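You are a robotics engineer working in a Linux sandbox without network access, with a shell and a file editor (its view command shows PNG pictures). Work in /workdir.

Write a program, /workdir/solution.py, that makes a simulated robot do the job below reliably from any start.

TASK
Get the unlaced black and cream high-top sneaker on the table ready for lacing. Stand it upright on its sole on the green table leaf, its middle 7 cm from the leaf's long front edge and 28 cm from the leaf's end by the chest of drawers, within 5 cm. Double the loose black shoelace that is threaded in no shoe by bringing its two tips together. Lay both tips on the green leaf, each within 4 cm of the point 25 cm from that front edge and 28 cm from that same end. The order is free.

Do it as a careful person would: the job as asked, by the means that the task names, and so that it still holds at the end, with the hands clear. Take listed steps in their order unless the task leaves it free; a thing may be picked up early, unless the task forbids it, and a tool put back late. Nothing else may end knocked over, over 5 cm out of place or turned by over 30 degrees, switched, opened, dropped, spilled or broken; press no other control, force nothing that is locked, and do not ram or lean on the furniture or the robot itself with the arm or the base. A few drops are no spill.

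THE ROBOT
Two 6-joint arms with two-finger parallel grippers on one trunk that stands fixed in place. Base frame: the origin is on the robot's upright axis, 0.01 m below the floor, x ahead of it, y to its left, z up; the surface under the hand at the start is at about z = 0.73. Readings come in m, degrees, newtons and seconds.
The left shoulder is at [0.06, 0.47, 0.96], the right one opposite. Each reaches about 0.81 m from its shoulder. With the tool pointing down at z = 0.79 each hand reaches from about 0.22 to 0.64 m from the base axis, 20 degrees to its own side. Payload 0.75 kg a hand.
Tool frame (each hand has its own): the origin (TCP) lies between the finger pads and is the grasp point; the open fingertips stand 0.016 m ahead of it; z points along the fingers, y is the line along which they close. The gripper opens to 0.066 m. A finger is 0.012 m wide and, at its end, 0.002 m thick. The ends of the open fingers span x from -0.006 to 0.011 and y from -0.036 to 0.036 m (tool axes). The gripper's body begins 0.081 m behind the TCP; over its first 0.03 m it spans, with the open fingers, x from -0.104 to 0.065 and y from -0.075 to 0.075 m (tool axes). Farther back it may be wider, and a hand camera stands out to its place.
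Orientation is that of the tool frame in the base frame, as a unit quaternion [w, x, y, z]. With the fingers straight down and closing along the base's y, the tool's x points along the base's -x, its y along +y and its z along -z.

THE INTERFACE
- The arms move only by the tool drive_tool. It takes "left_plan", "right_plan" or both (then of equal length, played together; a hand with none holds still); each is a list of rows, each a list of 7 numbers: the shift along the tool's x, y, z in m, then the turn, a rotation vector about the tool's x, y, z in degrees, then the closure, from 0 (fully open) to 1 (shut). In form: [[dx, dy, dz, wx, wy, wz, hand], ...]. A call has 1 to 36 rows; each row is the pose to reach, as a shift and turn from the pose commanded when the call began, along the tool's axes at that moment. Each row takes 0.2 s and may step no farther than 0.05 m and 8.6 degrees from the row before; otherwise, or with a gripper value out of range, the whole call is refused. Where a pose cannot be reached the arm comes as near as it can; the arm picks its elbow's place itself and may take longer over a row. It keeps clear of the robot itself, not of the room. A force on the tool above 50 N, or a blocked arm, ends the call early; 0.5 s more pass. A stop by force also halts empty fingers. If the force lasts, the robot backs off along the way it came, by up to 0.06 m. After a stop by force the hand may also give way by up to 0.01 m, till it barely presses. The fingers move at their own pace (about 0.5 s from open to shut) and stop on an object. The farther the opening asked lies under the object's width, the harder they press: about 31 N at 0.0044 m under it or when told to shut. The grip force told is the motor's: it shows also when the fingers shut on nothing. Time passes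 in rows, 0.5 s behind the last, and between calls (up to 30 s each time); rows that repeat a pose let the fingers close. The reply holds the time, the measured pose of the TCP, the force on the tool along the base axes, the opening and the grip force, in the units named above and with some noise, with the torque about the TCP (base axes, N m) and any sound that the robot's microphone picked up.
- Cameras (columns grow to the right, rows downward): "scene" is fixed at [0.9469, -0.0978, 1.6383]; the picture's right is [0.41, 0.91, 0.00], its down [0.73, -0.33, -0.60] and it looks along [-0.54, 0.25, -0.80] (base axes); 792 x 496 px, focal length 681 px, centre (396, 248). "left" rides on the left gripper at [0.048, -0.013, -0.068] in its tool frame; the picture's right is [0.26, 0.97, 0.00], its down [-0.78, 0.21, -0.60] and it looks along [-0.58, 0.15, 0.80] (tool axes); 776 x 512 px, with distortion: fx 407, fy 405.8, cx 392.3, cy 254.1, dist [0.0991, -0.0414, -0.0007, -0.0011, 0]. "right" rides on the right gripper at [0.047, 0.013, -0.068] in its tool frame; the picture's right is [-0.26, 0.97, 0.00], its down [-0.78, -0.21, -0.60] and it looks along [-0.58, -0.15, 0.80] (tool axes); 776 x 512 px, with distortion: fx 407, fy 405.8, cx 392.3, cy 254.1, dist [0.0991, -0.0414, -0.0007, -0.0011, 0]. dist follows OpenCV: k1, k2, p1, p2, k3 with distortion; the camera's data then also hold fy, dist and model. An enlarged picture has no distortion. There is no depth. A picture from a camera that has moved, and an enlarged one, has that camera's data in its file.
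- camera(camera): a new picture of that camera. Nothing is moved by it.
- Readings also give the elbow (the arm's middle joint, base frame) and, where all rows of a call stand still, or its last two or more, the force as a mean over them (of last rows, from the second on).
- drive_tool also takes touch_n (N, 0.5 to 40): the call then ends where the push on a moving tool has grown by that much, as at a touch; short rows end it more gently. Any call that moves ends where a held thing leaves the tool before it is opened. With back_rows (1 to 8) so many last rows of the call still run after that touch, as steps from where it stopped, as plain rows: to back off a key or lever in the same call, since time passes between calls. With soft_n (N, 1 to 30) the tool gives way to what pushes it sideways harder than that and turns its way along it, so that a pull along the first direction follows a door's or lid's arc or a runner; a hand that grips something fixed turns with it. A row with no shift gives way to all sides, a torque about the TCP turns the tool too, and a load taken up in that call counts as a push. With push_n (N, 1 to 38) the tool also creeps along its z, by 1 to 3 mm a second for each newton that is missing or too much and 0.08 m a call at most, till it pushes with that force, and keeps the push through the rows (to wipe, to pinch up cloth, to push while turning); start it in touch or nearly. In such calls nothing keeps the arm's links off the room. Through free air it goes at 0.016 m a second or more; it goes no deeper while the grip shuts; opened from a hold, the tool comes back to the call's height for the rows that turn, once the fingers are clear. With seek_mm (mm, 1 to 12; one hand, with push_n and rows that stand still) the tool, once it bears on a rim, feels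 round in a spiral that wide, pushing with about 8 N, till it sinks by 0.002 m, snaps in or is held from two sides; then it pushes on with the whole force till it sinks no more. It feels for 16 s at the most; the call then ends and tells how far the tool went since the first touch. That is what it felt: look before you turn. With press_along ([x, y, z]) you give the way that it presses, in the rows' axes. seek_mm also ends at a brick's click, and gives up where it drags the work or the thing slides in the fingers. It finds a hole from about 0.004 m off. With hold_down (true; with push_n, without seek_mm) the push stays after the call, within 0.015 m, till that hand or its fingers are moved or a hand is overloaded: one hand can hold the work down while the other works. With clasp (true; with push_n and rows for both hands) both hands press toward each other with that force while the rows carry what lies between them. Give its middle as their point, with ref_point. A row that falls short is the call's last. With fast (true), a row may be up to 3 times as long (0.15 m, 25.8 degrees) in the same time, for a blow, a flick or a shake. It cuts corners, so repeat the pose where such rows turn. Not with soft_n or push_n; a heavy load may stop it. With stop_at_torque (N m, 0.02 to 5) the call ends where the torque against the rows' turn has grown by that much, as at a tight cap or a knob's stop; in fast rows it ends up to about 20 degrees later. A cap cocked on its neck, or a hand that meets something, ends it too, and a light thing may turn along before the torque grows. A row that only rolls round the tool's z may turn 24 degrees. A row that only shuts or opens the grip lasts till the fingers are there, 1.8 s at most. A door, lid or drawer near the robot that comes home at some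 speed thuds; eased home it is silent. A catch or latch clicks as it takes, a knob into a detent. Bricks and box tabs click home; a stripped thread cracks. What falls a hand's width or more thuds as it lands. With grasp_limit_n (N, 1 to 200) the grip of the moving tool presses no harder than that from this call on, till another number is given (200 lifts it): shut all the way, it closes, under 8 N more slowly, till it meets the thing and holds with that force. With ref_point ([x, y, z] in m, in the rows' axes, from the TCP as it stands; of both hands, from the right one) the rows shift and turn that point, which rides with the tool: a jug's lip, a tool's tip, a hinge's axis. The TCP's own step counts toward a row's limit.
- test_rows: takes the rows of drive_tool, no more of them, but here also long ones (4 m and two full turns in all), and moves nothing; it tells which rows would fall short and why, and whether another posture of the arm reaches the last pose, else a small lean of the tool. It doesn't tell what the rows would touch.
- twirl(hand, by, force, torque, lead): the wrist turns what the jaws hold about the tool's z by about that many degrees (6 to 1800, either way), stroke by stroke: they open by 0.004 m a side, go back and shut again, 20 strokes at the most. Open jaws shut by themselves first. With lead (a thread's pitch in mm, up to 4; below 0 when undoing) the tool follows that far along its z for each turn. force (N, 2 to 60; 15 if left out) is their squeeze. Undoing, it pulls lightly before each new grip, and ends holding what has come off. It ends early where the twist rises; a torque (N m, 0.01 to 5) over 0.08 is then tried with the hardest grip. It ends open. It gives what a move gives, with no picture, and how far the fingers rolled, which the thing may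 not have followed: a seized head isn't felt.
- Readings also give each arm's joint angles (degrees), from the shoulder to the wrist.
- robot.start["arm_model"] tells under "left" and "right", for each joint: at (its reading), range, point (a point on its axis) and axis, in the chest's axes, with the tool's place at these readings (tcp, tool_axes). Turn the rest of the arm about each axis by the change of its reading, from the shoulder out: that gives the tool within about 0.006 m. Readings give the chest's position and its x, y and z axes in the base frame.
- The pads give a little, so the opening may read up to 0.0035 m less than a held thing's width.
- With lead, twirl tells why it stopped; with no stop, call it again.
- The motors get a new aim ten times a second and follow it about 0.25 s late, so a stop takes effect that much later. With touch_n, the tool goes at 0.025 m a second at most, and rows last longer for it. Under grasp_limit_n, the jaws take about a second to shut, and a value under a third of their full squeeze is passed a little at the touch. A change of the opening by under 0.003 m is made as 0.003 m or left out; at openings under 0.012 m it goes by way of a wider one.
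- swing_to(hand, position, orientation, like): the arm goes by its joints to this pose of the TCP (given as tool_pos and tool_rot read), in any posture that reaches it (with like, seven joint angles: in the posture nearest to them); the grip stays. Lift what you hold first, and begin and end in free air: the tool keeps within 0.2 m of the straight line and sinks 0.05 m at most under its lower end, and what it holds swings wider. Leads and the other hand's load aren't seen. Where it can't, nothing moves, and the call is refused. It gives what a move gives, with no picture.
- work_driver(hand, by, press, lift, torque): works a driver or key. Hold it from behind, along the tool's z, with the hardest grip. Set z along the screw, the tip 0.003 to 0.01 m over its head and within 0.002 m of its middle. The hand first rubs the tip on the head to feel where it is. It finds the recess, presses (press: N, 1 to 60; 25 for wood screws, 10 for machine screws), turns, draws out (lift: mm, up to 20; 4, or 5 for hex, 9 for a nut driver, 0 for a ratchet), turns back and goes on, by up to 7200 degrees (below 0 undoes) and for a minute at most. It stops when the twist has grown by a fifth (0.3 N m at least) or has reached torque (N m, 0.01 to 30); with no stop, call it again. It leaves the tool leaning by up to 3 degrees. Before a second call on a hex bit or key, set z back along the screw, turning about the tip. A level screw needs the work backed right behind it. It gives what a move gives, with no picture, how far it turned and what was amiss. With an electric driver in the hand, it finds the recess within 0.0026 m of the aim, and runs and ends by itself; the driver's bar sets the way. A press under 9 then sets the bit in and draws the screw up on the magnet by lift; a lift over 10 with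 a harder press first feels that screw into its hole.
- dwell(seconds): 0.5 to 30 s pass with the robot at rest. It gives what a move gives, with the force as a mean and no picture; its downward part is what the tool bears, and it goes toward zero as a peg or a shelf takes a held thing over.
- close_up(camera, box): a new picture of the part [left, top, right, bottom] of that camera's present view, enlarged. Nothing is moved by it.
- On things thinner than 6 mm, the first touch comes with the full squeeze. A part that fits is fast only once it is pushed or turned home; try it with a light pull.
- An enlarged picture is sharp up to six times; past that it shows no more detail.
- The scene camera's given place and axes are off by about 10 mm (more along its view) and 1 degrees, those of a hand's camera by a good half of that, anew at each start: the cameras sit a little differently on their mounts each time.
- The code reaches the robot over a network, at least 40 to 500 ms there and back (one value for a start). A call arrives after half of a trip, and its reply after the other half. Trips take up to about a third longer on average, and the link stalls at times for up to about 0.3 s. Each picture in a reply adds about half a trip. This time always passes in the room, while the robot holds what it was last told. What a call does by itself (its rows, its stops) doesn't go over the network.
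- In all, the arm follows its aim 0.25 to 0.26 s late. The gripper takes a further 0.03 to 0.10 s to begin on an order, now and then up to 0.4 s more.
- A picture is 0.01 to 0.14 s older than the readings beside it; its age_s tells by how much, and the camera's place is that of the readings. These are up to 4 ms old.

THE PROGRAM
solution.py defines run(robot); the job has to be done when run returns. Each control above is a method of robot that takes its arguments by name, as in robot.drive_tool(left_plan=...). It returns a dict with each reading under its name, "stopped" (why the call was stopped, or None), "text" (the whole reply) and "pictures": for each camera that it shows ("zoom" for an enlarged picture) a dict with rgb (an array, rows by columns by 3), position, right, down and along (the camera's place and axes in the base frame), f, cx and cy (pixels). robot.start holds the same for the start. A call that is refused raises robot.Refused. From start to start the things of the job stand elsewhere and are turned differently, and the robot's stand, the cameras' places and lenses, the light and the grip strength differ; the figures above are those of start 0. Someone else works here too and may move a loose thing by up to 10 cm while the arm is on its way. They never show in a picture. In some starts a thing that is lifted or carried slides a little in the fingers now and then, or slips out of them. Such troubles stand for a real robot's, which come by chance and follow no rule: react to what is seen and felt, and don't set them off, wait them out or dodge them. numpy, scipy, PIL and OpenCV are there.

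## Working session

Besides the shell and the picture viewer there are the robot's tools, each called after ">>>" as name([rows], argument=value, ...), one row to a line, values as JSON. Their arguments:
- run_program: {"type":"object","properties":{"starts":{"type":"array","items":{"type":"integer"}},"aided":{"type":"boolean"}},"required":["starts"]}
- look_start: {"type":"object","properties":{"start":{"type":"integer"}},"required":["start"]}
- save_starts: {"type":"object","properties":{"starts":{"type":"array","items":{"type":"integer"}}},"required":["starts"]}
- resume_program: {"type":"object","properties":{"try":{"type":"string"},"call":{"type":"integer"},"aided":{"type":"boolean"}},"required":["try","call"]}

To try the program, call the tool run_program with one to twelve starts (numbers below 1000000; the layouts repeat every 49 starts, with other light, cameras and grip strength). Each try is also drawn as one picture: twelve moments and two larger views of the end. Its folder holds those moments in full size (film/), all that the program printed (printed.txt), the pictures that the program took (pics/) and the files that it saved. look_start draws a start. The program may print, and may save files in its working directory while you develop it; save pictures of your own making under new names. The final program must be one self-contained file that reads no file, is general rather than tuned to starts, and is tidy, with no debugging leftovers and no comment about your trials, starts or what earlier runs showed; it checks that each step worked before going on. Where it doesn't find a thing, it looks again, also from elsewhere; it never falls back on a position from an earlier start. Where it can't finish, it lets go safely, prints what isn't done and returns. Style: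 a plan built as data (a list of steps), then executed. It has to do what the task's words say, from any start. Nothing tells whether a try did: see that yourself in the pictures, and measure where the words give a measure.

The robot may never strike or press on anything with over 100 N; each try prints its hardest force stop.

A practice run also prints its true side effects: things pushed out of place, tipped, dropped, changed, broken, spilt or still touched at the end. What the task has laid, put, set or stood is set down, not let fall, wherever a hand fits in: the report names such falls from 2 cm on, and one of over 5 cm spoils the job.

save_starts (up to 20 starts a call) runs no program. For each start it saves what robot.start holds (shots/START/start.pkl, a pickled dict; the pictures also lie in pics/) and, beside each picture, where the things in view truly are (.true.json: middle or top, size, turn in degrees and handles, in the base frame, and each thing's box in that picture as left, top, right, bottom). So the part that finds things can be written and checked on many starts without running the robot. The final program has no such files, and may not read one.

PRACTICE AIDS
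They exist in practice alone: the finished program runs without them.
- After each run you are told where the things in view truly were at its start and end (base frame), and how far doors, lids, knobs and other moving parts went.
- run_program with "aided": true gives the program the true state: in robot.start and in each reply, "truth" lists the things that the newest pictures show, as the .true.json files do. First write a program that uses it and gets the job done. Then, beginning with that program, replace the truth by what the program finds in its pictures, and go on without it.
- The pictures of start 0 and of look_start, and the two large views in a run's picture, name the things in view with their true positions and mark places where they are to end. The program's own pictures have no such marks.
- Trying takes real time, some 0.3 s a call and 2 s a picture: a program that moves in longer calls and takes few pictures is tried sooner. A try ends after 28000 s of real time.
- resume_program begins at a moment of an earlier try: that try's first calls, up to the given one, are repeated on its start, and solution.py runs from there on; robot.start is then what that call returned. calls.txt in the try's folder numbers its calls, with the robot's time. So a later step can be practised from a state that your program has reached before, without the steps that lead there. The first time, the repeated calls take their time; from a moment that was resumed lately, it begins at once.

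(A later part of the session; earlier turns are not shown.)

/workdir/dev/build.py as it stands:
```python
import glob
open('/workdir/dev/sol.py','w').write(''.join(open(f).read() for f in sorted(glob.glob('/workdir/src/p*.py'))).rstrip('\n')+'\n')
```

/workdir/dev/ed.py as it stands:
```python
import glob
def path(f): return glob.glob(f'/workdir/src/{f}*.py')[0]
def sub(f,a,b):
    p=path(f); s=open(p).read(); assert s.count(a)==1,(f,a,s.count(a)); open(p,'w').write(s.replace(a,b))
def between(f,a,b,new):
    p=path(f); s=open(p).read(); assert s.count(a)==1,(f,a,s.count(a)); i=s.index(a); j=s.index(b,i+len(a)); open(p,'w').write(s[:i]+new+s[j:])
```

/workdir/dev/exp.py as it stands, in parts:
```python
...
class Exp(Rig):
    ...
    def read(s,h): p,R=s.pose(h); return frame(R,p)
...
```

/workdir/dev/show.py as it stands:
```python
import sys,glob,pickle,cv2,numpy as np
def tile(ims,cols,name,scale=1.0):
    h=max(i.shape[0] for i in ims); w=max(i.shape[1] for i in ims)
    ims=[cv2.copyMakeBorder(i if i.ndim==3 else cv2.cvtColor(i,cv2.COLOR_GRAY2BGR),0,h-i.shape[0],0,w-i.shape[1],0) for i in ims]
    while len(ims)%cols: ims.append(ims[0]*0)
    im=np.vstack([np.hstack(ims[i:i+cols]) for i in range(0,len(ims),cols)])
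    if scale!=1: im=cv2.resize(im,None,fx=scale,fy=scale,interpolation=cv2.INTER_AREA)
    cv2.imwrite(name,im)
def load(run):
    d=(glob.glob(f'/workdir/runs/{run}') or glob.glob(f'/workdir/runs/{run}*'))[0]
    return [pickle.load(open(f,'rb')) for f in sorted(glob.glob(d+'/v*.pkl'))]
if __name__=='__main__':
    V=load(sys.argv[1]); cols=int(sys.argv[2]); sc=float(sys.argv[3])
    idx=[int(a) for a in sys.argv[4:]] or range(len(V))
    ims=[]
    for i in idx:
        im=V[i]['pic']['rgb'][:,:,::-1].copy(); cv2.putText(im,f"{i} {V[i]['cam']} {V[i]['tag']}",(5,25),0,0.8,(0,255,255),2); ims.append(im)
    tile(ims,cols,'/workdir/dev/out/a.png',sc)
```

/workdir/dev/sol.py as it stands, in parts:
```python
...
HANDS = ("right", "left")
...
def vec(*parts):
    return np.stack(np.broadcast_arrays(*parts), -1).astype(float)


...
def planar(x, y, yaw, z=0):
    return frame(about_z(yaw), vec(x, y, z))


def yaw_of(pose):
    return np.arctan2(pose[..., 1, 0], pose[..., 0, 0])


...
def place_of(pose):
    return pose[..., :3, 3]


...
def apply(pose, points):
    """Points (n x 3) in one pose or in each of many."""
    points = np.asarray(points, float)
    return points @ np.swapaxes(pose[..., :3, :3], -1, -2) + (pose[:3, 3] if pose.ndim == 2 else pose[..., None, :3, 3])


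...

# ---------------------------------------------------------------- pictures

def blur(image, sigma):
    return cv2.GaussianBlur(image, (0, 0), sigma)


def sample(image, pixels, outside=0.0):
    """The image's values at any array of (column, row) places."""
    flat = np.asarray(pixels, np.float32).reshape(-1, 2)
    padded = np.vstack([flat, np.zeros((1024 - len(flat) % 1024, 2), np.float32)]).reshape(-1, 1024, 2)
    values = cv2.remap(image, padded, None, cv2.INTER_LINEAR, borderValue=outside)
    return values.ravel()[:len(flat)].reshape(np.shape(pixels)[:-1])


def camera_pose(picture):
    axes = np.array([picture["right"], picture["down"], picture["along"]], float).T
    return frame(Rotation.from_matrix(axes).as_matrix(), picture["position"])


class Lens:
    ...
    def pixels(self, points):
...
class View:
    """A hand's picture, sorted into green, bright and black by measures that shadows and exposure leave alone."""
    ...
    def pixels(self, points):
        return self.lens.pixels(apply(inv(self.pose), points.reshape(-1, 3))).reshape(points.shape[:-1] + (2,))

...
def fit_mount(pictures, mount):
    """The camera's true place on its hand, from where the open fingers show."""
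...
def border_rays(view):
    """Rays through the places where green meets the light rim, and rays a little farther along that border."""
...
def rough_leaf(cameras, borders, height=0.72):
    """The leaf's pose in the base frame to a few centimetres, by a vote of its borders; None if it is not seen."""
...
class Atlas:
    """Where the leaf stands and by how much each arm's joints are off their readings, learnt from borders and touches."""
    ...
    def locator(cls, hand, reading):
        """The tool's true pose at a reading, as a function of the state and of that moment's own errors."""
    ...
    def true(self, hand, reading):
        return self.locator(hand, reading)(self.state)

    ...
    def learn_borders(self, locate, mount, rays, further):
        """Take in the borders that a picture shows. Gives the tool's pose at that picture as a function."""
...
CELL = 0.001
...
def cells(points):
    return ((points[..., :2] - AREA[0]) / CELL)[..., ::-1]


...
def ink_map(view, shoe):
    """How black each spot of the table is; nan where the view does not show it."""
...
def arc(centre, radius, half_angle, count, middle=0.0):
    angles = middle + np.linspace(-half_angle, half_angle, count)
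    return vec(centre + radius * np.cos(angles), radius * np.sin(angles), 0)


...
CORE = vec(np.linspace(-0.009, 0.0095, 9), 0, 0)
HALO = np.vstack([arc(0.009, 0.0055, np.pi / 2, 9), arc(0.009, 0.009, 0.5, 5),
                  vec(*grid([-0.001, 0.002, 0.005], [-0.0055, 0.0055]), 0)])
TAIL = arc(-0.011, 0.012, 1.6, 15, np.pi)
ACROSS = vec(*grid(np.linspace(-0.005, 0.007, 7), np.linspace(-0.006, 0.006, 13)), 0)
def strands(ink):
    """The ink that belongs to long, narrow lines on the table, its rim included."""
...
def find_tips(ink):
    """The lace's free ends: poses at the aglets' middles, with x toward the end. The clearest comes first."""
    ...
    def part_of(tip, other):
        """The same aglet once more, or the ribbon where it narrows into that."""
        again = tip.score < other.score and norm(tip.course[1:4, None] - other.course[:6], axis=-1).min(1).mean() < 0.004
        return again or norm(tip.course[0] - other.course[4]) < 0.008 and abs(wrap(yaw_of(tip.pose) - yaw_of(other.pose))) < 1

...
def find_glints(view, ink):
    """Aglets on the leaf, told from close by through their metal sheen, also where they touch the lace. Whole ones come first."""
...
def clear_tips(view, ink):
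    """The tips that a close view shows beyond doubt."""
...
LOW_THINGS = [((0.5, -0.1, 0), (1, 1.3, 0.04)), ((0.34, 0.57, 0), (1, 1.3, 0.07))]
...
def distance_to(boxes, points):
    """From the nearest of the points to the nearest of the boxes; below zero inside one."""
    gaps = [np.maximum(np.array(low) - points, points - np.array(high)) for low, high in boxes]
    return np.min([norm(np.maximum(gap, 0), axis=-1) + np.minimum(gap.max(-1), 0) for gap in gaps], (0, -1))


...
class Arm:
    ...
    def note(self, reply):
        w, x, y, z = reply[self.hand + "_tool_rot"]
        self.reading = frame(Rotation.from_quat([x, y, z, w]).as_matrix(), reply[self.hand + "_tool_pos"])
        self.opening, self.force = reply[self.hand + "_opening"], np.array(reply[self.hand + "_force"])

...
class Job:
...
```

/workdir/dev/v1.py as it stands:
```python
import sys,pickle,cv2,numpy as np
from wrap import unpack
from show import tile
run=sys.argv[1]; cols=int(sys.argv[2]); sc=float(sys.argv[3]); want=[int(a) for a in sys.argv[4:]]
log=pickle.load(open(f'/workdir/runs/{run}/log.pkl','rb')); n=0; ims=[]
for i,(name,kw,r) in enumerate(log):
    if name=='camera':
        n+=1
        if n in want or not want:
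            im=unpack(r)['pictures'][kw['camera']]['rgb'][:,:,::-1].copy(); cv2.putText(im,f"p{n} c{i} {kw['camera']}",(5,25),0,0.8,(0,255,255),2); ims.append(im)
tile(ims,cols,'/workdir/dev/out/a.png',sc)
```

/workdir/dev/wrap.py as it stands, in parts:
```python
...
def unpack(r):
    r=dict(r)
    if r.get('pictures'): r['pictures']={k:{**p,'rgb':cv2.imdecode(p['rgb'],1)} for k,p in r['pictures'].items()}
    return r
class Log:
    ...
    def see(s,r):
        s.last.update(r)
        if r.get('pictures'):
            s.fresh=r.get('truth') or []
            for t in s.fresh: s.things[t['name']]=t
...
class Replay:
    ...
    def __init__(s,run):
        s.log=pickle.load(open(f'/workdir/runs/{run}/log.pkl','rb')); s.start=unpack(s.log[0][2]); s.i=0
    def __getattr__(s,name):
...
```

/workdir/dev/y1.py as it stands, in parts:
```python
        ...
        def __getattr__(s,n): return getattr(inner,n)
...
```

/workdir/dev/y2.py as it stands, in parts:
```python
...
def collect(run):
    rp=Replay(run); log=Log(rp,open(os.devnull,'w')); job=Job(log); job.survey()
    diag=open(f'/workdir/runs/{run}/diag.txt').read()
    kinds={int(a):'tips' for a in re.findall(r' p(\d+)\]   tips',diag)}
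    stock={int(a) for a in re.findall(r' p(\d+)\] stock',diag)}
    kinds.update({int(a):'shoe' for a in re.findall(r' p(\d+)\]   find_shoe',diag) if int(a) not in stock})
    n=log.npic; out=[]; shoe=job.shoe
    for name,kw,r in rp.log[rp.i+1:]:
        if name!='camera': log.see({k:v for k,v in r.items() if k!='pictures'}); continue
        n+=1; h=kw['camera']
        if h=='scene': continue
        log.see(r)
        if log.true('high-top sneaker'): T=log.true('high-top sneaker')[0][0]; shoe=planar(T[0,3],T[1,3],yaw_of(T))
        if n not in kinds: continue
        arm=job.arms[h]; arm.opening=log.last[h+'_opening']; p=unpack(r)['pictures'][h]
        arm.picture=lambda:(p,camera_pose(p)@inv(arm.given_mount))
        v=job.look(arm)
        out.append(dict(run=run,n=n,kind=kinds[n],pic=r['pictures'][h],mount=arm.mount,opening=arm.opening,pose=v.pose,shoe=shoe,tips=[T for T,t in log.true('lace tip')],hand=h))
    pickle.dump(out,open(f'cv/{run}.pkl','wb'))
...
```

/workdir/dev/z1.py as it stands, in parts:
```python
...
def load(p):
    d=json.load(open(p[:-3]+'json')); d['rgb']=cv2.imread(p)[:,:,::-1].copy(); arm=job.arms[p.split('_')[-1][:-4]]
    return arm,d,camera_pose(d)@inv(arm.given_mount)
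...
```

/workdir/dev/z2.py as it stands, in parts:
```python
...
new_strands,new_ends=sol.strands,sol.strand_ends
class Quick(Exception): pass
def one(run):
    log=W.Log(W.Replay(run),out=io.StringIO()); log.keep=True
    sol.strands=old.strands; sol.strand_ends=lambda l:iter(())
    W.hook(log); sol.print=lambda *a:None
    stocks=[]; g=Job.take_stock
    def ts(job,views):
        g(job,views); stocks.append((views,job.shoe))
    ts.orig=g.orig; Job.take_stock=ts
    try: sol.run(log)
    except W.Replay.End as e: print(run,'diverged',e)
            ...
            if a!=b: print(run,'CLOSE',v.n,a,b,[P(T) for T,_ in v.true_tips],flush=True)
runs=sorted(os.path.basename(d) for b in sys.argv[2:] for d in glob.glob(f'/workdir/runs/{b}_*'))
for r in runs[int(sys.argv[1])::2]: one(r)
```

```bash
cd /workdir/dev; python3 - <<'E'
s=open('z2.py').read()
s=s.replace("class Quick(Exception): pass","""class Rep(W.Replay):
    def camera(s,camera):
        return {} if camera=='scene' else W.Replay.__getattr__(s,'camera')(camera=camera)""").replace("W.Log(W.Replay(run)","W.Log(Rep(run)")
open('z2.py','w').write(s)
E
export OMP_NUM_THREADS=1; timeout 3000 python3 z2.py 0 047 > out/z2a.txt 2>&1 & timeout 3000 python3 z2.py 1 047 > out/z2b.txt 2>&1; wait; cat out/z2a.txt out/z2b.txt | cut -c10-220
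```

```text
147033 7 true 2 old (2, []) new (2, []) ends ..T. hit5 1
147033 13 true 2 old (2, []) new (2, []) ends T. hit5 1
147033 19 true 2 old (2, ['(246,237,0|-122)0.3']) new (2, ['(246,237,0|-122)0.3']) ends TT.. hit5 2
147033 24 true 2 old (2, []) new (2, []) ends T.. hit5 1
147033 30 true 2 old (1, []) new (1, []) ends . hit5 0
147033 36 true 2 old (0, []) new (0, []) ends . hit5 0
147033 42 true 2 old (0, []) new (0, []) ends .. hit5 0
225404 7 true 2 old (2, []) new (2, []) ends TT. hit5 2
225404 13 true 2 old (1, []) new (1, []) ends .T.T hit5 2
225404 19 true 2 old (0, []) new (0, []) ends .T. hit5 2
235238 7 true 2 old (1, []) new (1, []) ends T.. hit5 1
235238 13 true 2 old (1, ['(293,25,0|-86)0.3']) new (1, ['(293,25,0|-86)0.3']) ends T hit5 1
235238 19 true 2 old (0, ['(293,26,0|-85)0.4']) new (0, ['(293,26,0|-85)0.4']) ends T hit5 1
235238 27 true 2 old (0, []) new (0, []) ends ... hit5 0
245002 7 true 2 old (2, []) new (2, []) ends .TT. hit5 2
245002 13 true 2 old (2, ['(293,83,0|87)0.2']) new (2, ['(293,83,0|87)0.2']) ends TT.. hit5 2
245002 19 true 2 old (2, []) new (2, []) ends .T.T hit5 2
245002 25 true 2 old (2, []) new (2, []) ends T..T hit5 2
245002 31 true 2 old (2, []) new (2, []) ends T.. hit5 2
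254823 7 true 2 old (2, []) new (2, []) ends TT.. hit5 2
254823 13 true 2 old (2, []) new (2, []) ends TT.. hit5 2
254823 19 true 2 old (2, []) new (2, []) ends TT... hit5 2
254823 25 true 2 old (2, []) new (2, []) ends T... hit5 2
264639 7 true 2 old (2, []) new (2, []) ends TT.. hit5 2
264639 13 true 2 old (2, []) new (2, []) ends TT.. hit5 2
264639 19 true 2 old (2, []) new (2, []) ends TT.. hit5 2
264639 25 true 2 old (2, []) new (2, []) ends T.. hit5 2
220503 7 true 2 old (2, ['(293,303,0|-94)0.3']) new (2, ['(293,303,0|-94)0.3']) ends .T..... hit5 1
220503 13 true 2 old (2, ['(29,2,0|5)0.5', '(293,316,0|-87)0.2']) new (2, ['(293,316,0|-87)0.2', '(26,2,0|6)0.4']) ends T.T.. hit5 2
220503 21 true 2 old (2, ['(28,2,0|5)0.3', '(249,206,0|50)0.2']) new (2, ['(249,206,0|50)0.2']) ends ...T hit5 1
230333 7 true 2 old (2, []) new (2, []) ends .T. hit5 1
230333 13 true 2 old (2, []) new (2, []) ends TT. hit5 2
230333 19 true 2 old (1, []) new (1, []) ends ... hit5 0
230333 25 true 2 old (0, []) new (0, []) ends .... hit5 0
240145 7 true 2 old (2, []) new (2, []) ends .T.T...... hit5 2
240145 13 true 2 old (2, ['(293,241,0|-86)0.2']) new (2, ['(293,241,0|-86)0.2']) ends T.T.... hit5 2
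240145 19 true 2 old (1, ['(294,257,0|-95)0.4']) new (1, ['(294,257,0|-95)0.4']) ends T... hit5 1
240145 25 true 2 old (2, []) new (2, []) ends ... hit5 0
249909 7 true 2 old (2, []) new (2, []) ends TT.... hit5 2
249909 13 true 2 old (2, []) new (2, []) ends T.T. hit5 2
249909 19 true 2 old (2, ['(293,210,0|-93)0.2']) new (2, ['(293,210,0|-93)0.2']) ends TT.. hit5 2
249909 25 true 2 old (2, []) new (2, []) ends TT... hit5 2
249909 31 true 2 old (2, []) new (2, []) ends T... hit5 2
259737 7 true 2 old (2, []) new (2, []) ends T...T. hit5 2
259737 13 true 2 old (2, []) new (2, []) ends T.T. hit5 2
259737 19 true 2 old (2, []) new (2, []) ends T. hit5 1
259737 25 true 2 old (2, []) new (2, []) ends .. hit5 0
269546 7 true 2 old (2, []) new (2, []) ends TT.. hit5 2
269546 13 true 2 old (2, []) new (2, []) ends TT.. hit5 2
269546 19 true 2 old (2, []) new (2, []) ends .T hit5 2
```

```bash
cd /workdir; cat > solution.py <<'E'
import sys; sys.path.insert(0,'/workdir/dev')
import sol
g=sol.Job.take_stock
def take_stock(job,views):
    g(job,views); job.leads=[]
sol.Job.take_stock=take_stock
from wrap import run
E
```

```text
(no output)
```

>>> run_program(starts=[394433,225404,235238], aided=true)

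```text
start 394433: the program ran to its end; ended at 564 s after 285 calls; force stops 0; side effects: none; picture: runs/050_start394433/film.png
truly, at the start (base frame, m): high-top sneaker middle [0.536, 0.059, 0.791], turned -116.0 degrees; table front leaf top [0.342, 0.394, 0.715], turned -88.0 degrees; lace tip middle [0.499, 0.319, 0.716], turned 87.0 degrees; lace tip middle [0.487, -0.181, 0.716], turned 60.0 degrees; left-foot high-top tongue middle [0.534, 0.056, 0.804], turned to -0.6 degrees (shut -14.0, open 5.0); shoelace middle [0.653, 0.126, 0.716]; brass wire brush middle [0.626, 0.404, 0.719], turned 10.0 degrees; brass wire brush middle [0.622, 0.422, 0.728], turned 12.0 degrees; steel wire brush middle [0.624, 0.438, 0.719], turned 11.0 degrees; tin lid middle [0.782, -0.111, 0.729], turned -108.0 degrees; scrubbing brush middle [0.62, 0.464, 0.732], turned 11.0 degrees
truly, at the end (base frame, m): high-top sneaker middle [0.277, 0.086, 0.791], turned 91.0 degrees; table front leaf top [0.342, 0.394, 0.715], turned -88.0 degrees; lace tip middle [0.453, 0.089, 0.716], turned -142.0 degrees; lace tip middle [0.463, 0.072, 0.716], turned 36.0 degrees; left-foot high-top tongue middle [0.277, 0.089, 0.802], turned to -2.1 degrees (shut -14.0, open 5.0)
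truly, parts that move: left-foot high-top tongue turns from -14 (shut) to 5 (open) degrees: -0.6 at the start, -2.1 to -0.6 on the way, -2.1 at the end; shoe dryer door turns from 0 (shut) to 110 (open) degrees: 0 at the start, 0 to 0 on the way, 0 at the end
Done.

start 225404: the program ran to its end; ended at 3098 s after 1187 calls; force stops 0; side effects: none; picture: runs/050_start225404/film.png
truly, at the start (base frame, m): high-top sneaker middle [0.55, -0.131, 0.789], turned 93.0 degrees; table front leaf top [0.371, 0.324, 0.714], turned -94.0 degrees; lace tip middle [0.378, 0.23, 0.715], turned -72.0 degrees; lace tip middle [0.369, -0.251, 0.715], turned -50.0 degrees; shoelace middle [0.386, 0.04, 0.715]; left-foot high-top tongue middle [0.55, -0.127, 0.802], turned to -0.6 degrees (shut -14.0, open 5.0); brass wire brush middle [0.654, 0.306, 0.718], turned 4.0 degrees; brass wire brush middle [0.652, 0.324, 0.727], turned 7.0 degrees; steel wire brush middle [0.655, 0.341, 0.718], turned 6.0 degrees; scrubbing brush middle [0.654, 0.367, 0.731], turned 5.0 degrees; toothbrush middle [0.635, 0.415, 0.752], turned 6.0 degrees
truly, at the end (base frame, m): high-top sneaker middle [0.279, 0.001, 0.789], turned 74.0 degrees; table front leaf top [0.371, 0.324, 0.714], turned -94.0 degrees; lace tip middle [0.454, 0.003, 0.718], turned -41.0 degrees; lace tip middle [0.452, -0.014, 0.715], turned 76.0 degrees
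truly, parts that move: left-foot high-top tongue turns from -14 (shut) to 5 (open) degrees: -0.6 at the start, -1.2 to -0.6 on the way, -1.2 at the end; small spray bottle trigger turns from 0 (shut) to 20 (open) degrees: -0 at the start, -0 to -0 on the way, -0 at the end
Done.

start 235238: the program ran to its end; ended at 3646 s after 1395 calls; force stops 1, the hardest at 50 N; side effects: none; picture: runs/050_start235238/film.png
truly, at the start (base frame, m): high-top sneaker middle [0.592, -0.107, 0.796], turned 84.0 degrees; table front leaf top [0.358, 0.306, 0.72], turned -92.0 degrees; lace tip middle [0.424, 0.209, 0.722], turned -69.0 degrees; lace tip middle [0.439, -0.262, 0.721], turned -139.0 degrees; left-foot high-top tongue middle [0.592, -0.104, 0.809], turned to -0.6 degrees (shut -14.0, open 5.0); shoelace middle [0.429, -0.007, 0.722]
truly, at the end (base frame, m): high-top sneaker middle [0.273, -0.007, 0.796], turned 85.0 degrees; table front leaf top [0.358, 0.306, 0.72], turned -92.0 degrees; lace tip middle [0.522, -0.187, 0.721], turned -116.0 degrees; lace tip middle [0.448, -0.287, 0.721], turned -149.0 degrees
truly, parts that move: left-foot high-top tongue turns from -14 (shut) to 5 (open) degrees: -0.6 at the start, -2.7 to -0.6 on the way, -2.7 at the end; shoe dryer door turns from 0 (shut) to 110 (open) degrees: 0 at the start, 0 to 0 on the way, 0 at the end
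stand the sneaker at its place: it slid in the fingers
stand the sneaker at its place: the right hand was stopped: 
Not done: lay one lace tip at its place; lay the other tip b
```

```bash
cd /workdir; cp solution.py dev/stub_noleads.py; cp dev/sol.py solution.py; grep -v -E "find_shoe|peek" runs/050_start235238/diag.txt | cut -c1-190 | sed -n 1,75p
```

```text
[14 32s p4] stock shoe (404,194,0|87) true (398,193,76|86)t0 leads  true (219,503,2|-67)t1 (251,33,1|-137)t0
[14 32s p4] plan_shoe right 4.1 (401,71,124|-5) 24 -> (78,157,124|-1) 24
[27 73s p6] grip right 0.0307 (402,77,129|-4) [-16.  -6.   6.]
[43 99s p6] carried (79,155,151|-2) 0.0211
[48 106s p6] touch (80,157,138|-2) aim (78,157,129|-1) [-4. -9. 17.]
[64 142s p10] stock shoe (133,268,0|69) true (130,270,77|69)t1 leads  true (218,503,2|-68)t1 (251,33,1|-137)t0
[64 142s p10] plan_shoe right 0.3 (87,152,124|-21) 8 -> (74,155,124|1) 8
[78 181s p12] grip right 0.0208 (87,153,125|-22) [ 1. -3.  7.]
[82 188s p12] carry SETBACK it slid in the fingers
[82 188s p12] PRINT stand the sneaker at its place: it slid in the fingers
[87 195s p12] touch (87,143,130|-21) aim (85,150,126|-21) [ -1. -16.  22.]
[103 232s p16] stock shoe (126,257,0|70) true (122,258,76|69)t0 leads  true (218,503,2|-69)t1 (251,33,1|-136)t0
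[103 232s p16] plan_shoe right 0.3 (85,139,124|159) 8 -> (76,155,124|179) 8
[116 264s p18] grip right 0.02 (87,139,123|159) [ 2.  6. 10.]
[132 285s p18] carried (77,155,150|180) 0.0198
[138 293s p18] touch (76,157,123|179) aim (76,155,123|179) [ 1.  4. 17.]
[139 294s p18] grip SETBACK the right hand was stopped: stopped in row 1 (right hand): the force o
[139 294s p18] PRINT stand the sneaker at its place: the right hand was stopped: stopped in row 1 (right hand): the force on the to
[154 325s p22] stock shoe (78,280,0|87) true (76,282,76|87)t0 leads  true (218,503,2|-69)t1 (251,33,1|-136)t0
[163 349s p26] stock shoe (78,281,0|87) true (76,282,76|87)t0 leads  true (218,503,2|-69)t1 (251,33,1|-136)t0
[191 437s p34] stock shoe (78,280,0|88) true (76,282,76|87)t0 leads  true (218,503,2|-69)t1 (251,33,1|-136)t0
[191 437s p34] plan_tip left 0.6 (223,502,16|-87) 0 -> (248,297,16|-81) 12
[193 453s p35]   tips (220,504,0|-65)0.83/50 true (218,503,2|-69)t1 (251,33,1|-136)t0
[193 453s p35] plan_tip left 0.4 (218,508,16|-65) 0 -> (249,297,16|-92) 12
[202 470s p35] touch (218,510,14|-65) aim (218,508,16|-65) [-13.  10.  19.]
[203 471s p35] grip left 0.0018 (221,511,14|-65) [-10.  10.  11.]
[217 492s p35] carried (250,299,34|-92) 0.0018
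[223 500s p35] touch (251,295,14|-92) aim (249,297,16|-92) [-19.  21.   8.]
[228 508s p36]   tips (248,307,0|-84)0.59/50 true (244,305,4|-83)t6 (252,30,1|-130)t0
[228 508s p36] sorted goal (250,289,0|-92) laid (248,307,0|-84) leads (319,39,0|-24) (185,137,0|164) (249,27,0|-107)
[237 530s p40] stock shoe (78,281,0|88) true (76,282,76|87)t0 leads  true (244,305,4|-83)t6 (252,30,1|-130)t0
[237 530s p40] plan_tip right 0.2 (320,39,16|156) 0 -> (258,286,17|-126) 12
[240 542s p41]   tips (254,27,0|-128)0.24/18 true (244,305,4|-83)t6 (252,30,1|-130)t0
[240 542s p41] plan_tip right 5.1 (257,31,16|-128) 0 -> (246,284,16|146) 6
[240 542s p41] plan_tip right 0.1 (257,31,16|-128) 0 -> (246,284,16|146) 6
[242 550s p42]   tips  true (244,305,4|-83)t6 (252,30,1|-130)t0
[244 554s p43]   tips  true (244,305,4|-83)t6 (252,30,1|-130)t0
[254 580s p47] stock shoe (78,281,0|88) true (76,282,76|87)t0 leads  true (244,305,4|-83)t6 (252,30,1|-130)t0
[277 652s p55] stock shoe (77,281,0|87) true (76,282,76|87)t0 leads  true (244,305,4|-83)t6 (252,30,1|-130)t0
[277 652s p55] plan_tip right 0.0 (251,22,16|83) 0 -> (254,283,17|-145) 6
[281 677s p56]   tips (304,43,0|84)0.42/6 true (244,305,4|-83)t6 (252,30,1|-130)t0
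[281 677s p56] plan_tip right 5.1 (303,38,16|84) 0 -> (257,286,16|90) 6
[281 677s p56] plan_tip right 0.1 (303,38,16|84) 0 -> (257,286,16|90) 6
[283 683s p57]   tips (252,26,0|-127)0.21/48 true (244,305,4|-83)t6 (252,30,1|-130)t0
[283 683s p57] plan_tip right 5.2 (255,30,16|-127) 0 -> (256,280,16|80) 12
[283 683s p57] plan_tip right 0.2 (255,30,16|-127) 0 -> (256,280,16|80) 12
[286 694s p58]   tips  true (244,305,4|-83)t6 (252,30,1|-130)t0
[288 697s p59]   tips  true (244,305,4|-83)t6 (252,30,1|-130)t0
[288 697s p59] plan_tip right 0.2 (321,41,16|156) 0 -> (258,285,17|-138) 12
[290 704s p60]   tips (254,28,0|-129)0.21/17 true (244,305,4|-83)t6 (252,30,1|-130)t0
[290 704s p60] plan_tip right 5.0 (257,31,16|-129) 0 -> (250,280,16|150) 6
[290 704s p60] plan_tip right 0.0 (257,31,16|-129) 0 -> (250,280,16|150) 6
[292 712s p61]   tips  true (244,305,4|-83)t6 (252,30,1|-130)t0
[294 715s p62]   tips  true (244,305,4|-83)t6 (252,30,1|-130)t0
[294 715s p62] plan_tip right 0.9 (249,296,17|-120) 8 -> (259,293,17|-110) 12
[296 722s p63]   tips (248,306,0|-84)0.43/50 true (244,305,4|-83)t6 (252,30,1|-130)t0
[298 726s p64]   tips (248,305,0|-81)0.46/50 true (244,305,4|-83)t6 (252,30,1|-130)t0
[298 726s p64] plan_tip left 1.5 (172,415,17|120) 8 -> (280,449,16|120) 0
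[303 745s p65]   tips (250,299,0|-78)0.21/26 true (244,305,4|-83)t6 (252,30,1|-130)t0
[303 745s p65] plan_tip left 1.4 (172,420,16|-67) 7 -> (278,455,16|-67) 0
[313 767s p65] touch (174,420,15|-67) aim (172,420,16|-67) [-2.  5. 15.]
[314 769s p65] grip left 0.0016 (176,422,14|-67) [1. 4. 9.]
[328 787s p65] carried (278,454,34|-67) 0.0016
[334 794s p65] touch (280,454,14|-68) aim (278,455,16|-67) [-13.  12.  10.]
[346 821s p69] stock shoe (78,281,0|88) true (76,282,76|87)t0 leads  true (244,306,4|-103)t11 (252,30,1|-129)t0
[355 845s p73] stock shoe (78,281,0|87) true (76,282,76|87)t0 leads  true (244,306,4|-103)t11 (252,30,1|-129)t0
[383 935s p81] stock shoe (78,281,0|88) true (76,282,76|87)t0 leads  true (244,306,4|-103)t11 (252,30,1|-129)t0
[383 935s p81] plan_tip right 0.1 (252,28,16|-105) 0 -> (250,264,16|97) 6
[386 953s p82]   tips  true (244,306,4|-103)t11 (252,30,1|-129)t0
[388 957s p83]   tips  true (244,306,4|-103)t11 (252,30,1|-129)t0
[388 957s p83] plan_tip right 0.1 (320,38,16|156) 0 -> (250,270,17|-137) 6
[391 966s p84]   tips (252,26,0|-130)0.22/18 true (244,306,4|-103)t11 (252,30,1|-129)t0
[391 966s p84] plan_tip right 5.0 (255,29,16|-130) 0 -> (253,268,16|153) 6
[391 966s p84] plan_tip right 0.0 (255,29,16|-130) 0 -> (253,268,16|153) 6
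[393 974s p85]   tips  true (244,306,4|-103)t11 (252,30,1|-129)t0
```

View /workdir/runs/050_start235238/film.png

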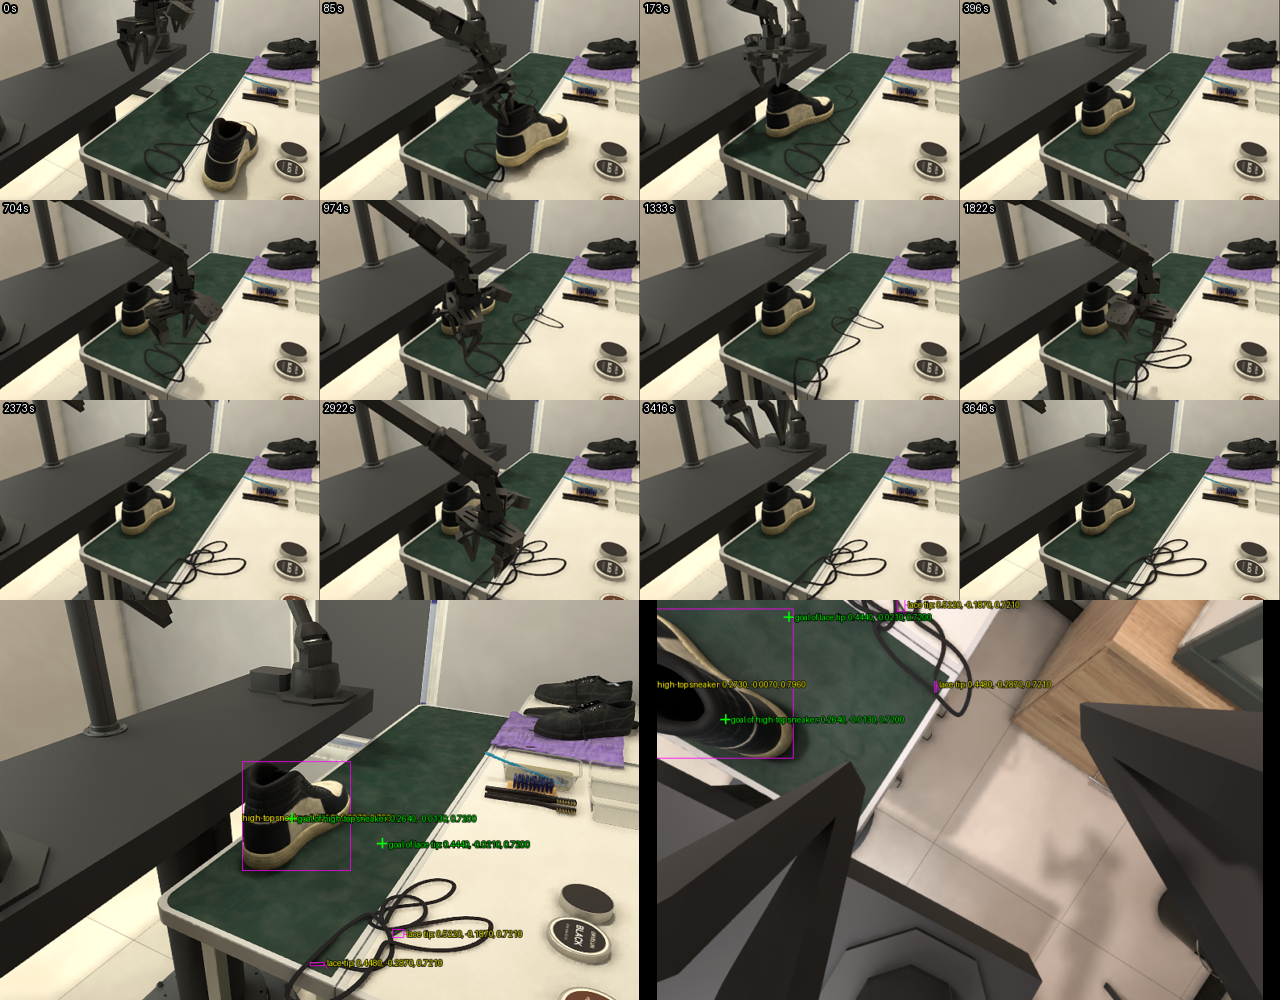

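```bash
cd /workdir/dev; OMP_NUM_THREADS=1 python3 v1.py 050_start235238 3 0.75 41 42 43 56 57 82; grep -E "tips|sorted|grip|PRINT" ../runs/050_start225404/diag.txt | cut -c1-150 | sed -n 1,45p
```

```text
[27 67s p6] grip right 0.0221 (379,34,126|8) [-6. -0.  6.]
[106 266s p23]   tips (187,25,0|-48)0.74/10 true (164,504,1|-68)t1 (188,24,1|-46)t1
[116 282s p23] grip right 0.0019 (186,23,15|133) [ 2. -3. 15.]
[140 316s p24]   tips (250,272,0|58)0.30/14 true (164,504,1|-68)t1 (249,272,3|56)t14
[140 316s p24] sorted goal (250,271,0|34) laid (250,272,0|58) leads (99,142,0|-178)
[154 357s p29]   tips  true (164,504,1|-68)t1 (249,272,3|56)t14
[156 360s p30]   tips  true (164,504,1|-68)t1 (249,272,3|56)t14
[195 485s p43]   tips (249,270,0|58)0.83/13 true (249,272,3|56)t14
[197 489s p44]   tips (250,271,0|58)0.33/10 true (249,272,3|56)t14
[202 505s p45]   tips  true (249,272,3|56)t14
[204 509s p46]   tips  true (249,272,3|56)t14
[206 515s p47]   tips (250,274,0|57)0.33/50 true (249,272,3|56)t14
[216 531s p47] grip right 0.0 (163,226,16|174) [-4. -6. 10.]
[292 724s p64]   tips (242,263,0|67)0.33/14 true (164,504,1|-67)t1 (244,263,4|67)t6
[294 732s p65]   tips (244,263,0|67)0.32/14 true (164,504,1|-67)t1 (244,263,4|67)t6
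[307 774s p70]   tips (244,260,0|66)0.76/9 true (164,504,1|-67)t1 (244,263,4|67)t6
[309 777s p71]   tips (245,261,0|71)0.74/14 true (164,504,1|-67)t1 (244,263,4|67)t6
[348 902s p84]   tips  true (164,504,1|-67)t1 (244,263,4|67)t6
[350 906s p85]   tips  true (164,504,1|-67)t1 (244,263,4|67)t6
[355 922s p86]   tips (245,262,0|67)0.82/9 true (244,263,4|67)t6
[357 925s p87]   tips (245,261,0|71)0.81/13 true (244,263,4|67)t6
[362 942s p88]   tips  true (244,263,4|67)t6
[374 961s p88] grip right 0.0003 (150,171,14|157) [-2. -3. 11.]
[448 1147s p105]   tips (341,225,0|11)0.92/27 true (164,504,1|-67)t1 (342,225,1|12)t3
[458 1164s p105] grip right 0.0016 (338,223,17|-169) [-10. -10.   9.]
[483 1196s p106]   tips (254,272,0|59)0.78/11 true (164,504,1|-67)t1 (253,272,1|59)t2
[483 1196s p106] sorted goal (250,271,0|59) laid (254,272,0|59) leads (303,99,0|-77) (157,230,0|-131)
[496 1236s p111]   tips  true (164,504,1|-67)t1 (253,272,1|59)t2
[498 1240s p112]   tips  true (164,504,1|-67)t1 (253,272,1|59)t2
[534 1355s p125]   tips  true (164,504,1|-67)t1 (253,272,1|59)t2
[536 1359s p126]   tips  true (164,504,1|-67)t1 (253,272,1|59)t2
[538 1365s p127]   tips (253,272,0|60)0.82/24 true (164,504,1|-67)t1 (253,272,1|59)t2
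[540 1369s p128]   tips (253,271,0|60)0.72/35 true (164,504,1|-67)t1 (253,272,1|59)t2
[545 1390s p129]   tips (253,270,0|59)0.86/9 true (253,272,1|59)t2
[547 1393s p130]   tips (253,270,0|57)0.77/11 true (253,272,1|59)t2
[552 1413s p131]   tips (253,271,0|58)0.76/20 true (253,272,1|59)t2
[561 1429s p131] grip right 0.0 (178,235,17|-153) [12. 12.  7.]
[634 1619s p148]   tips  true (164,504,1|-67)t1 (253,272,1|60)t2
[636 1622s p149]   tips  true (164,504,1|-67)t1 (253,272,1|60)t2
[638 1629s p150]   tips (253,272,0|57)0.80/22 true (164,504,1|-67)t1 (253,272,1|60)t2
[640 1637s p151]   tips (253,271,0|61)0.74/11 true (164,504,1|-67)t1 (253,272,1|60)t2
[653 1680s p156]   tips (253,271,0|60)0.79/19 true (164,504,1|-67)t1 (253,272,1|60)t2
[655 1684s p157]   tips (254,270,0|61)0.77/30 true (164,504,1|-67)t1 (253,272,1|60)t2
[693 1812s p170]   tips  true (164,504,1|-67)t1 (253,272,1|60)t2
[695 1816s p171]   tips  true (164,504,1|-67)t1 (253,272,1|60)t2
```

View /workdir/dev/out/a.png

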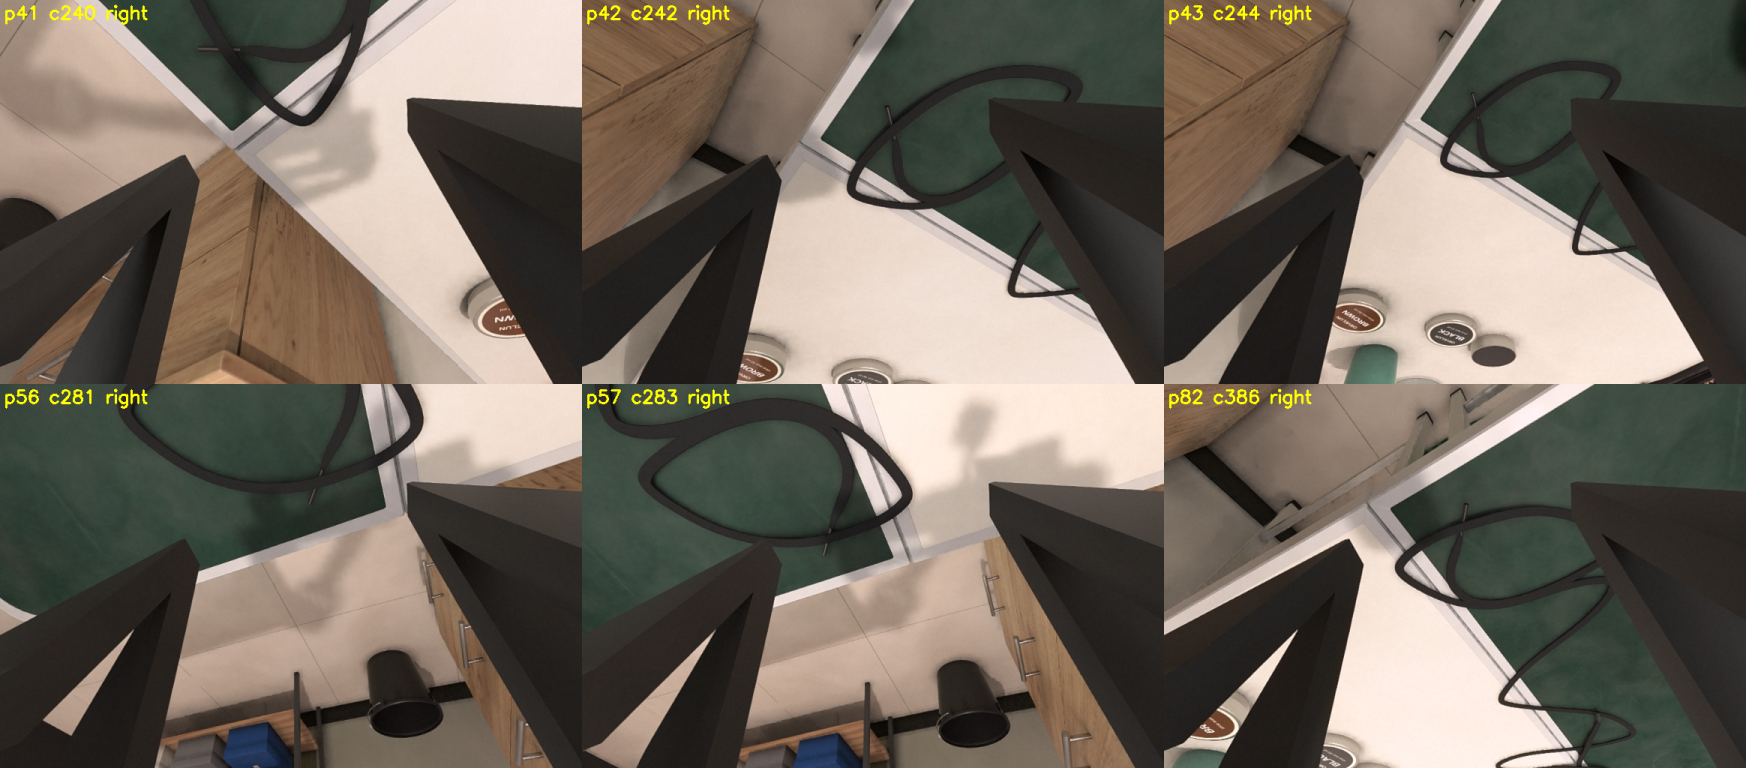

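```bash
cd /workdir/dev; cat > z3.py <<'E'
import sys,glob,os,pickle,io
import numpy as np
import wrap as W, sol
from sol import *
# collect close views with truth, independent of the run's logic
def one(run):
    log=pickle.load(open(f'/workdir/runs/{run}/log.pkl','rb'))
    class R: start=W.unpack(log[0][2]); Refused=Exception
    if 'truth' not in R.start or R.start['time_s']>1: return
    L=W.Log(R,out=io.StringIO()); job=Job(R); shots=[]
    for name,kw,r in log[1:]:
        if name=='camera' and kw['camera']!='scene':
            r=W.unpack(r); L.see(r); arm=job.arms[kw['camera']]; p=r['pictures'][kw['camera']]
            shots.append((arm,p,camera_pose(p)@inv(arm.given_mount),op[arm.hand],L.true('lace tip'),L.true('high-top sneaker')))
            if len(shots)>=110: break
        elif name!='camera': op={h:r[h+'_opening'] for h in HANDS}
    for arm in job.arms.values(): arm.mount=fit_mount([arm.first_picture]+[s[1] for s in shots[:4] if s[0] is arm],arm.given_mount)
    job.atlas=Atlas(rough_leaf([s[2]@s[0].mount for s in shots[:4]],[border_rays(View(s[1],s[0].mount)) for s in shots[:4]]))
    import re
    close={int(m) for m in re.findall(r' p(\d+)\]   tips',open(f'/workdir/runs/{run}/diag.txt').read())}
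    out=[]; shoe=None
    for n,(a,p,r,o,tips,shoes) in enumerate(shots,1):
        if shoes: shoe=planar(*shoes[0][0][:2,3],yaw_of(shoes[0][0]))
        if n>14 and n not in close: continue
        v=View(p,a.mount,o); pose=job.atlas.learn_borders(Atlas.locator(a.hand,r),a.mount,*border_rays(v))()@a.mount
        if n in close: out.append(dict(run=run,n=n,pic={**p,'rgb':cv2.imencode('.png',p['rgb'])[1]},mount=a.mount,opening=o,pose=pose,shoe=shoe,tips=[T for T,_ in tips]))
    pickle.dump(out,open(f'cl/{run}.pkl','wb'))
os.makedirs('cl',exist_ok=True)
runs=sorted(os.path.basename(d) for b in sys.argv[2:] for d in glob.glob(f'/workdir/runs/{b}_*') if os.path.exists(d+'/log.pkl'))
for r in runs[int(sys.argv[1])::2]:
    try: one(r)
    except Exception as e: print(r,repr(e)[:100])
E
export OMP_NUM_THREADS=1; B="03[4-9] 04[0-7] 050"; set -f; timeout 560 python3 z3.py 0 $B & timeout 560 python3 z3.py 1 $B; wait; set +f; ls cl | wc -l; du -sh cl
```

```text
035_start58821 KeyError('time_s')
64
216M	cl
```

```bash
cd /workdir/dev; cat > z4.py <<'E'
import sys,glob,pickle
import numpy as np
from sol import *
def views(files):
    for f in files:
        for d in pickle.load(open(f,'rb')):
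            p={**d['pic'],'rgb':cv2.imdecode(d['pic']['rgb'],1)}; v=View(p,d['mount'],d['opening']); v.pose=d['pose']; v.rgb=p['rgb']
            yield d,v,ink_map(v,d['shoe'])
def crop(v,ink,T):
    g=np.linspace(-0.025,0.025,100); pts=vec(*np.meshgrid(g+T[0,3],g+T[1,3],indexing='ij'),0.0015)
    im=np.dstack([sample(v.rgb[...,c].astype(np.float32),v.pixels(pts)) for c in (2,1,0)]); im=(255*(im/255)**0.55).astype(np.uint8)
    k=(255*(1-np.nan_to_num(sample(ink,cells(pts),np.nan),nan=0.25).clip(0,1))).astype(np.uint8)
    return np.hstack([im,np.dstack([k]*3)])
def match(t,T):
    q=apply(inv(T),place_of(t.pose)); return abs(q[0])<0.016 and abs(q[1])<0.008
if __name__=='__main__':
    out=[]
    for d,v,ink in views(sorted(glob.glob('cl/*.pkl'))[int(sys.argv[1])::2]):
        tips=clear_tips(v,ink); plain=[t for t in find_tips(ink) if t.score>0.25]
        for T in d['tips']:
            if np.isfinite(sample(ink,cells(apply(T,arc(0,0.018,3,10))),np.nan)).all():
                m=[t for t in tips if match(t,T)]
                out.append(('hit' if m else 'miss',d['run'],d['n'],T,m[0] if m else None,crop(v,ink,T),bool(m) and tips.index(m[0])<len(plain) if False else None))
        for i,t in enumerate(tips):
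            if not any(match(t,T) for T in d['tips']): out.append(('false',d['run'],d['n'],t.pose,t,crop(v,ink,t.pose),i<len(plain)))
    pickle.dump(out,open(f'out/z4_{sys.argv[1]}.pkl','wb'))
E
cat > z5.py <<'E'
import sys,pickle,collections
from sol import *
from show import tile
o=sum((pickle.load(open(f'out/z4_{i}.pkl','rb')) for i in (0,1)),[]); o.sort(key=lambda e:(e[1],e[2]))
print(collections.Counter(e[0] for e in o))
ims=[]
for kind in sys.argv[1:]:
  seen=collections.Counter()
  for e in o:
    if e[0]==kind:
        key=(e[1],tuple((e[3][:2,3]*100).round())); seen[key]+=1
        if seen[key]>2: continue
        im=cv2.copyMakeBorder(e[5],14,0,0,3,0); t=e[4]
        cv2.putText(im,f"{kind[0]} {e[1][1:3]}/{e[1][9:]} p{e[2]} "+(f"{t.score:.2f}/{len(t.course)}{'p' if e[6] else 'g'}" if t else ''),(1,10),0,0.38,(0,255,255),1); ims.append(im)
tile(ims[:90],9,'out/a.png')
E
export OMP_NUM_THREADS=1; time (python3 z4.py 0 & python3 z4.py 1; wait); python3 z5.py miss false
```

```text
Counter({'hit': 480, 'miss': 29, 'false': 9})
real	2m4.490s
user	3m35.445s
sys	0m12.096s
```

View /workdir/dev/out/a.png

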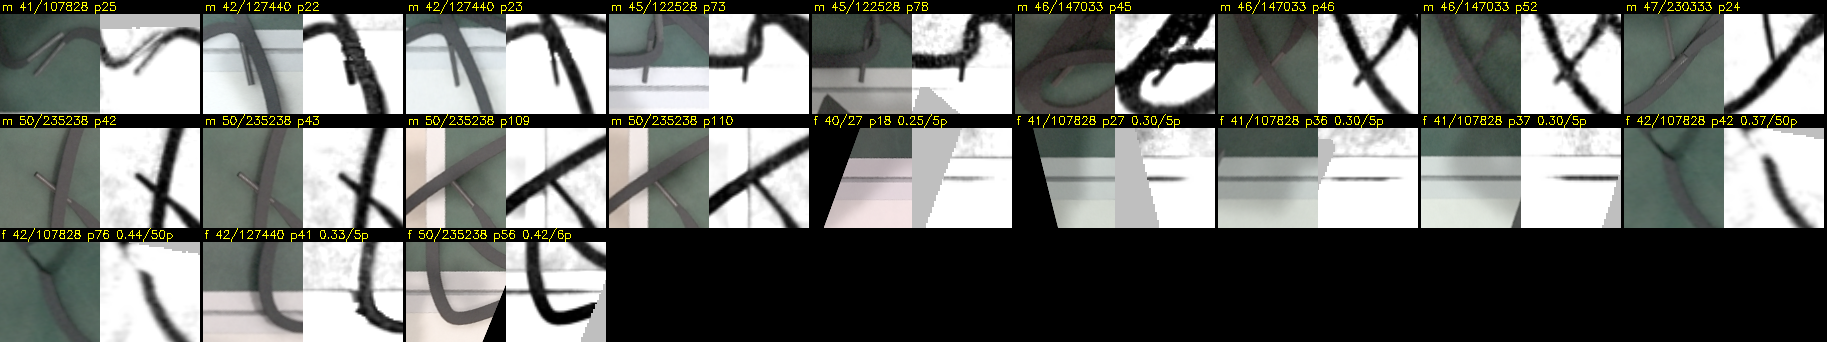

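```bash
cd /workdir/dev; cat > /tmp/e.py <<'E'
from ed import sub,between
sub('p3','''def aglet_score(ink, lace, poses):
    core, halo, tail = [sample(image, cells(apply(poses, part)), np.nan) for image, part in ((ink, CORE), (ink, HALO), (lace, TAIL))]''',
'''def aglet_score(ink, lace, bare, poses):
    core, halo, tail = [sample(image, cells(apply(poses, part)), np.nan) for image, part in ((ink, CORE), (ink, bare), (lace, TAIL))]''')
sub('p3','''def find_tips(ink):
    """The lace's free ends: poses at the aglets' middles, with x toward the end. The clearest comes first."""
    score, smooth = partial(aglet_score, ink, strands(ink)), blur(ink, 1.2)
''','''def find_tips(ink, room=1.0):
    """The lace's free ends: poses at the aglets' middles, with x toward the end. The clearest comes first.
    Less room asks for less bare table round the end."""
    bare, across = [room * points + (1 - room) * CORE[-1] for points in (HALO, ACROSS)]
    score, smooth = partial(aglet_score, ink, strands(ink), bare), blur(ink, 1.2)
''')
sub('p3','ring = arc(0, 0.008, np.pi * 15 / 16, 16)','ring = arc(0, 0.008 * room, np.pi * 15 / 16, 16)')
sub('p3','cells(apply(fit, ACROSS)), np.nan)) / 7 * CELL','cells(apply(fit, across)), np.nan)) / 7 * CELL * room')
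sub('p3','''        """No part of the things behind the leaf or of another tip."""
        return tip.score > 0.12 and distance_to(LOW_THINGS, tip.course[:1]) > 0 and not any(part_of(tip, other) for other in tips)
''','''        """No part of the seam, of the things behind the leaf or of another tip."""
        seam = len(tip.course) < 8 and abs(tip.course[:5, 0] - 0.3).max() < 0.009
        return (tip.score > 0.12 and not seam and distance_to(LOW_THINGS, tip.course[:1]) > 0
                and not any(part_of(tip, other) for other in tips))
''')
between('p3','def clear_tips(view, ink):','def lace_near','''def find_stubs(ink):
    """Aglets that only just stick out from a strand, with their poses on the part that is free to be pinched."""
    return [tip._replace(pose=tip.pose @ planar(0.007, 0, 0)) for tip in find_tips(ink, 0.55) if tip.score > 0.3 and len(tip.course) > 9]


def clear_tips(view, ink):
    """The tips that a close view shows beyond doubt."""
    tips = [tip for tip in find_tips(ink) if tip.score > 0.25]
    for other in [*find_glints(view, ink), *find_stubs(ink)]:
        if all((abs(apply(inv(tip.pose), place_of(other.pose))) > [0.024, 0.005, 1]).any() for tip in tips):
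            tips.append(other)
    return tips


''')
E
PYTHONPATH=. python3 /tmp/e.py; python3 build.py; sed -i 's/abs(q\[0\])<0.016/abs(q[0])<0.018/' z4.py; export OMP_NUM_THREADS=1; time (python3 z4.py 0 & python3 z4.py 1; wait); python3 z5.py miss false
```

```text
Counter({'hit': 504, 'false': 7, 'miss': 5})
real	2m12.126s
user	3m45.378s
sys	0m13.054s
```

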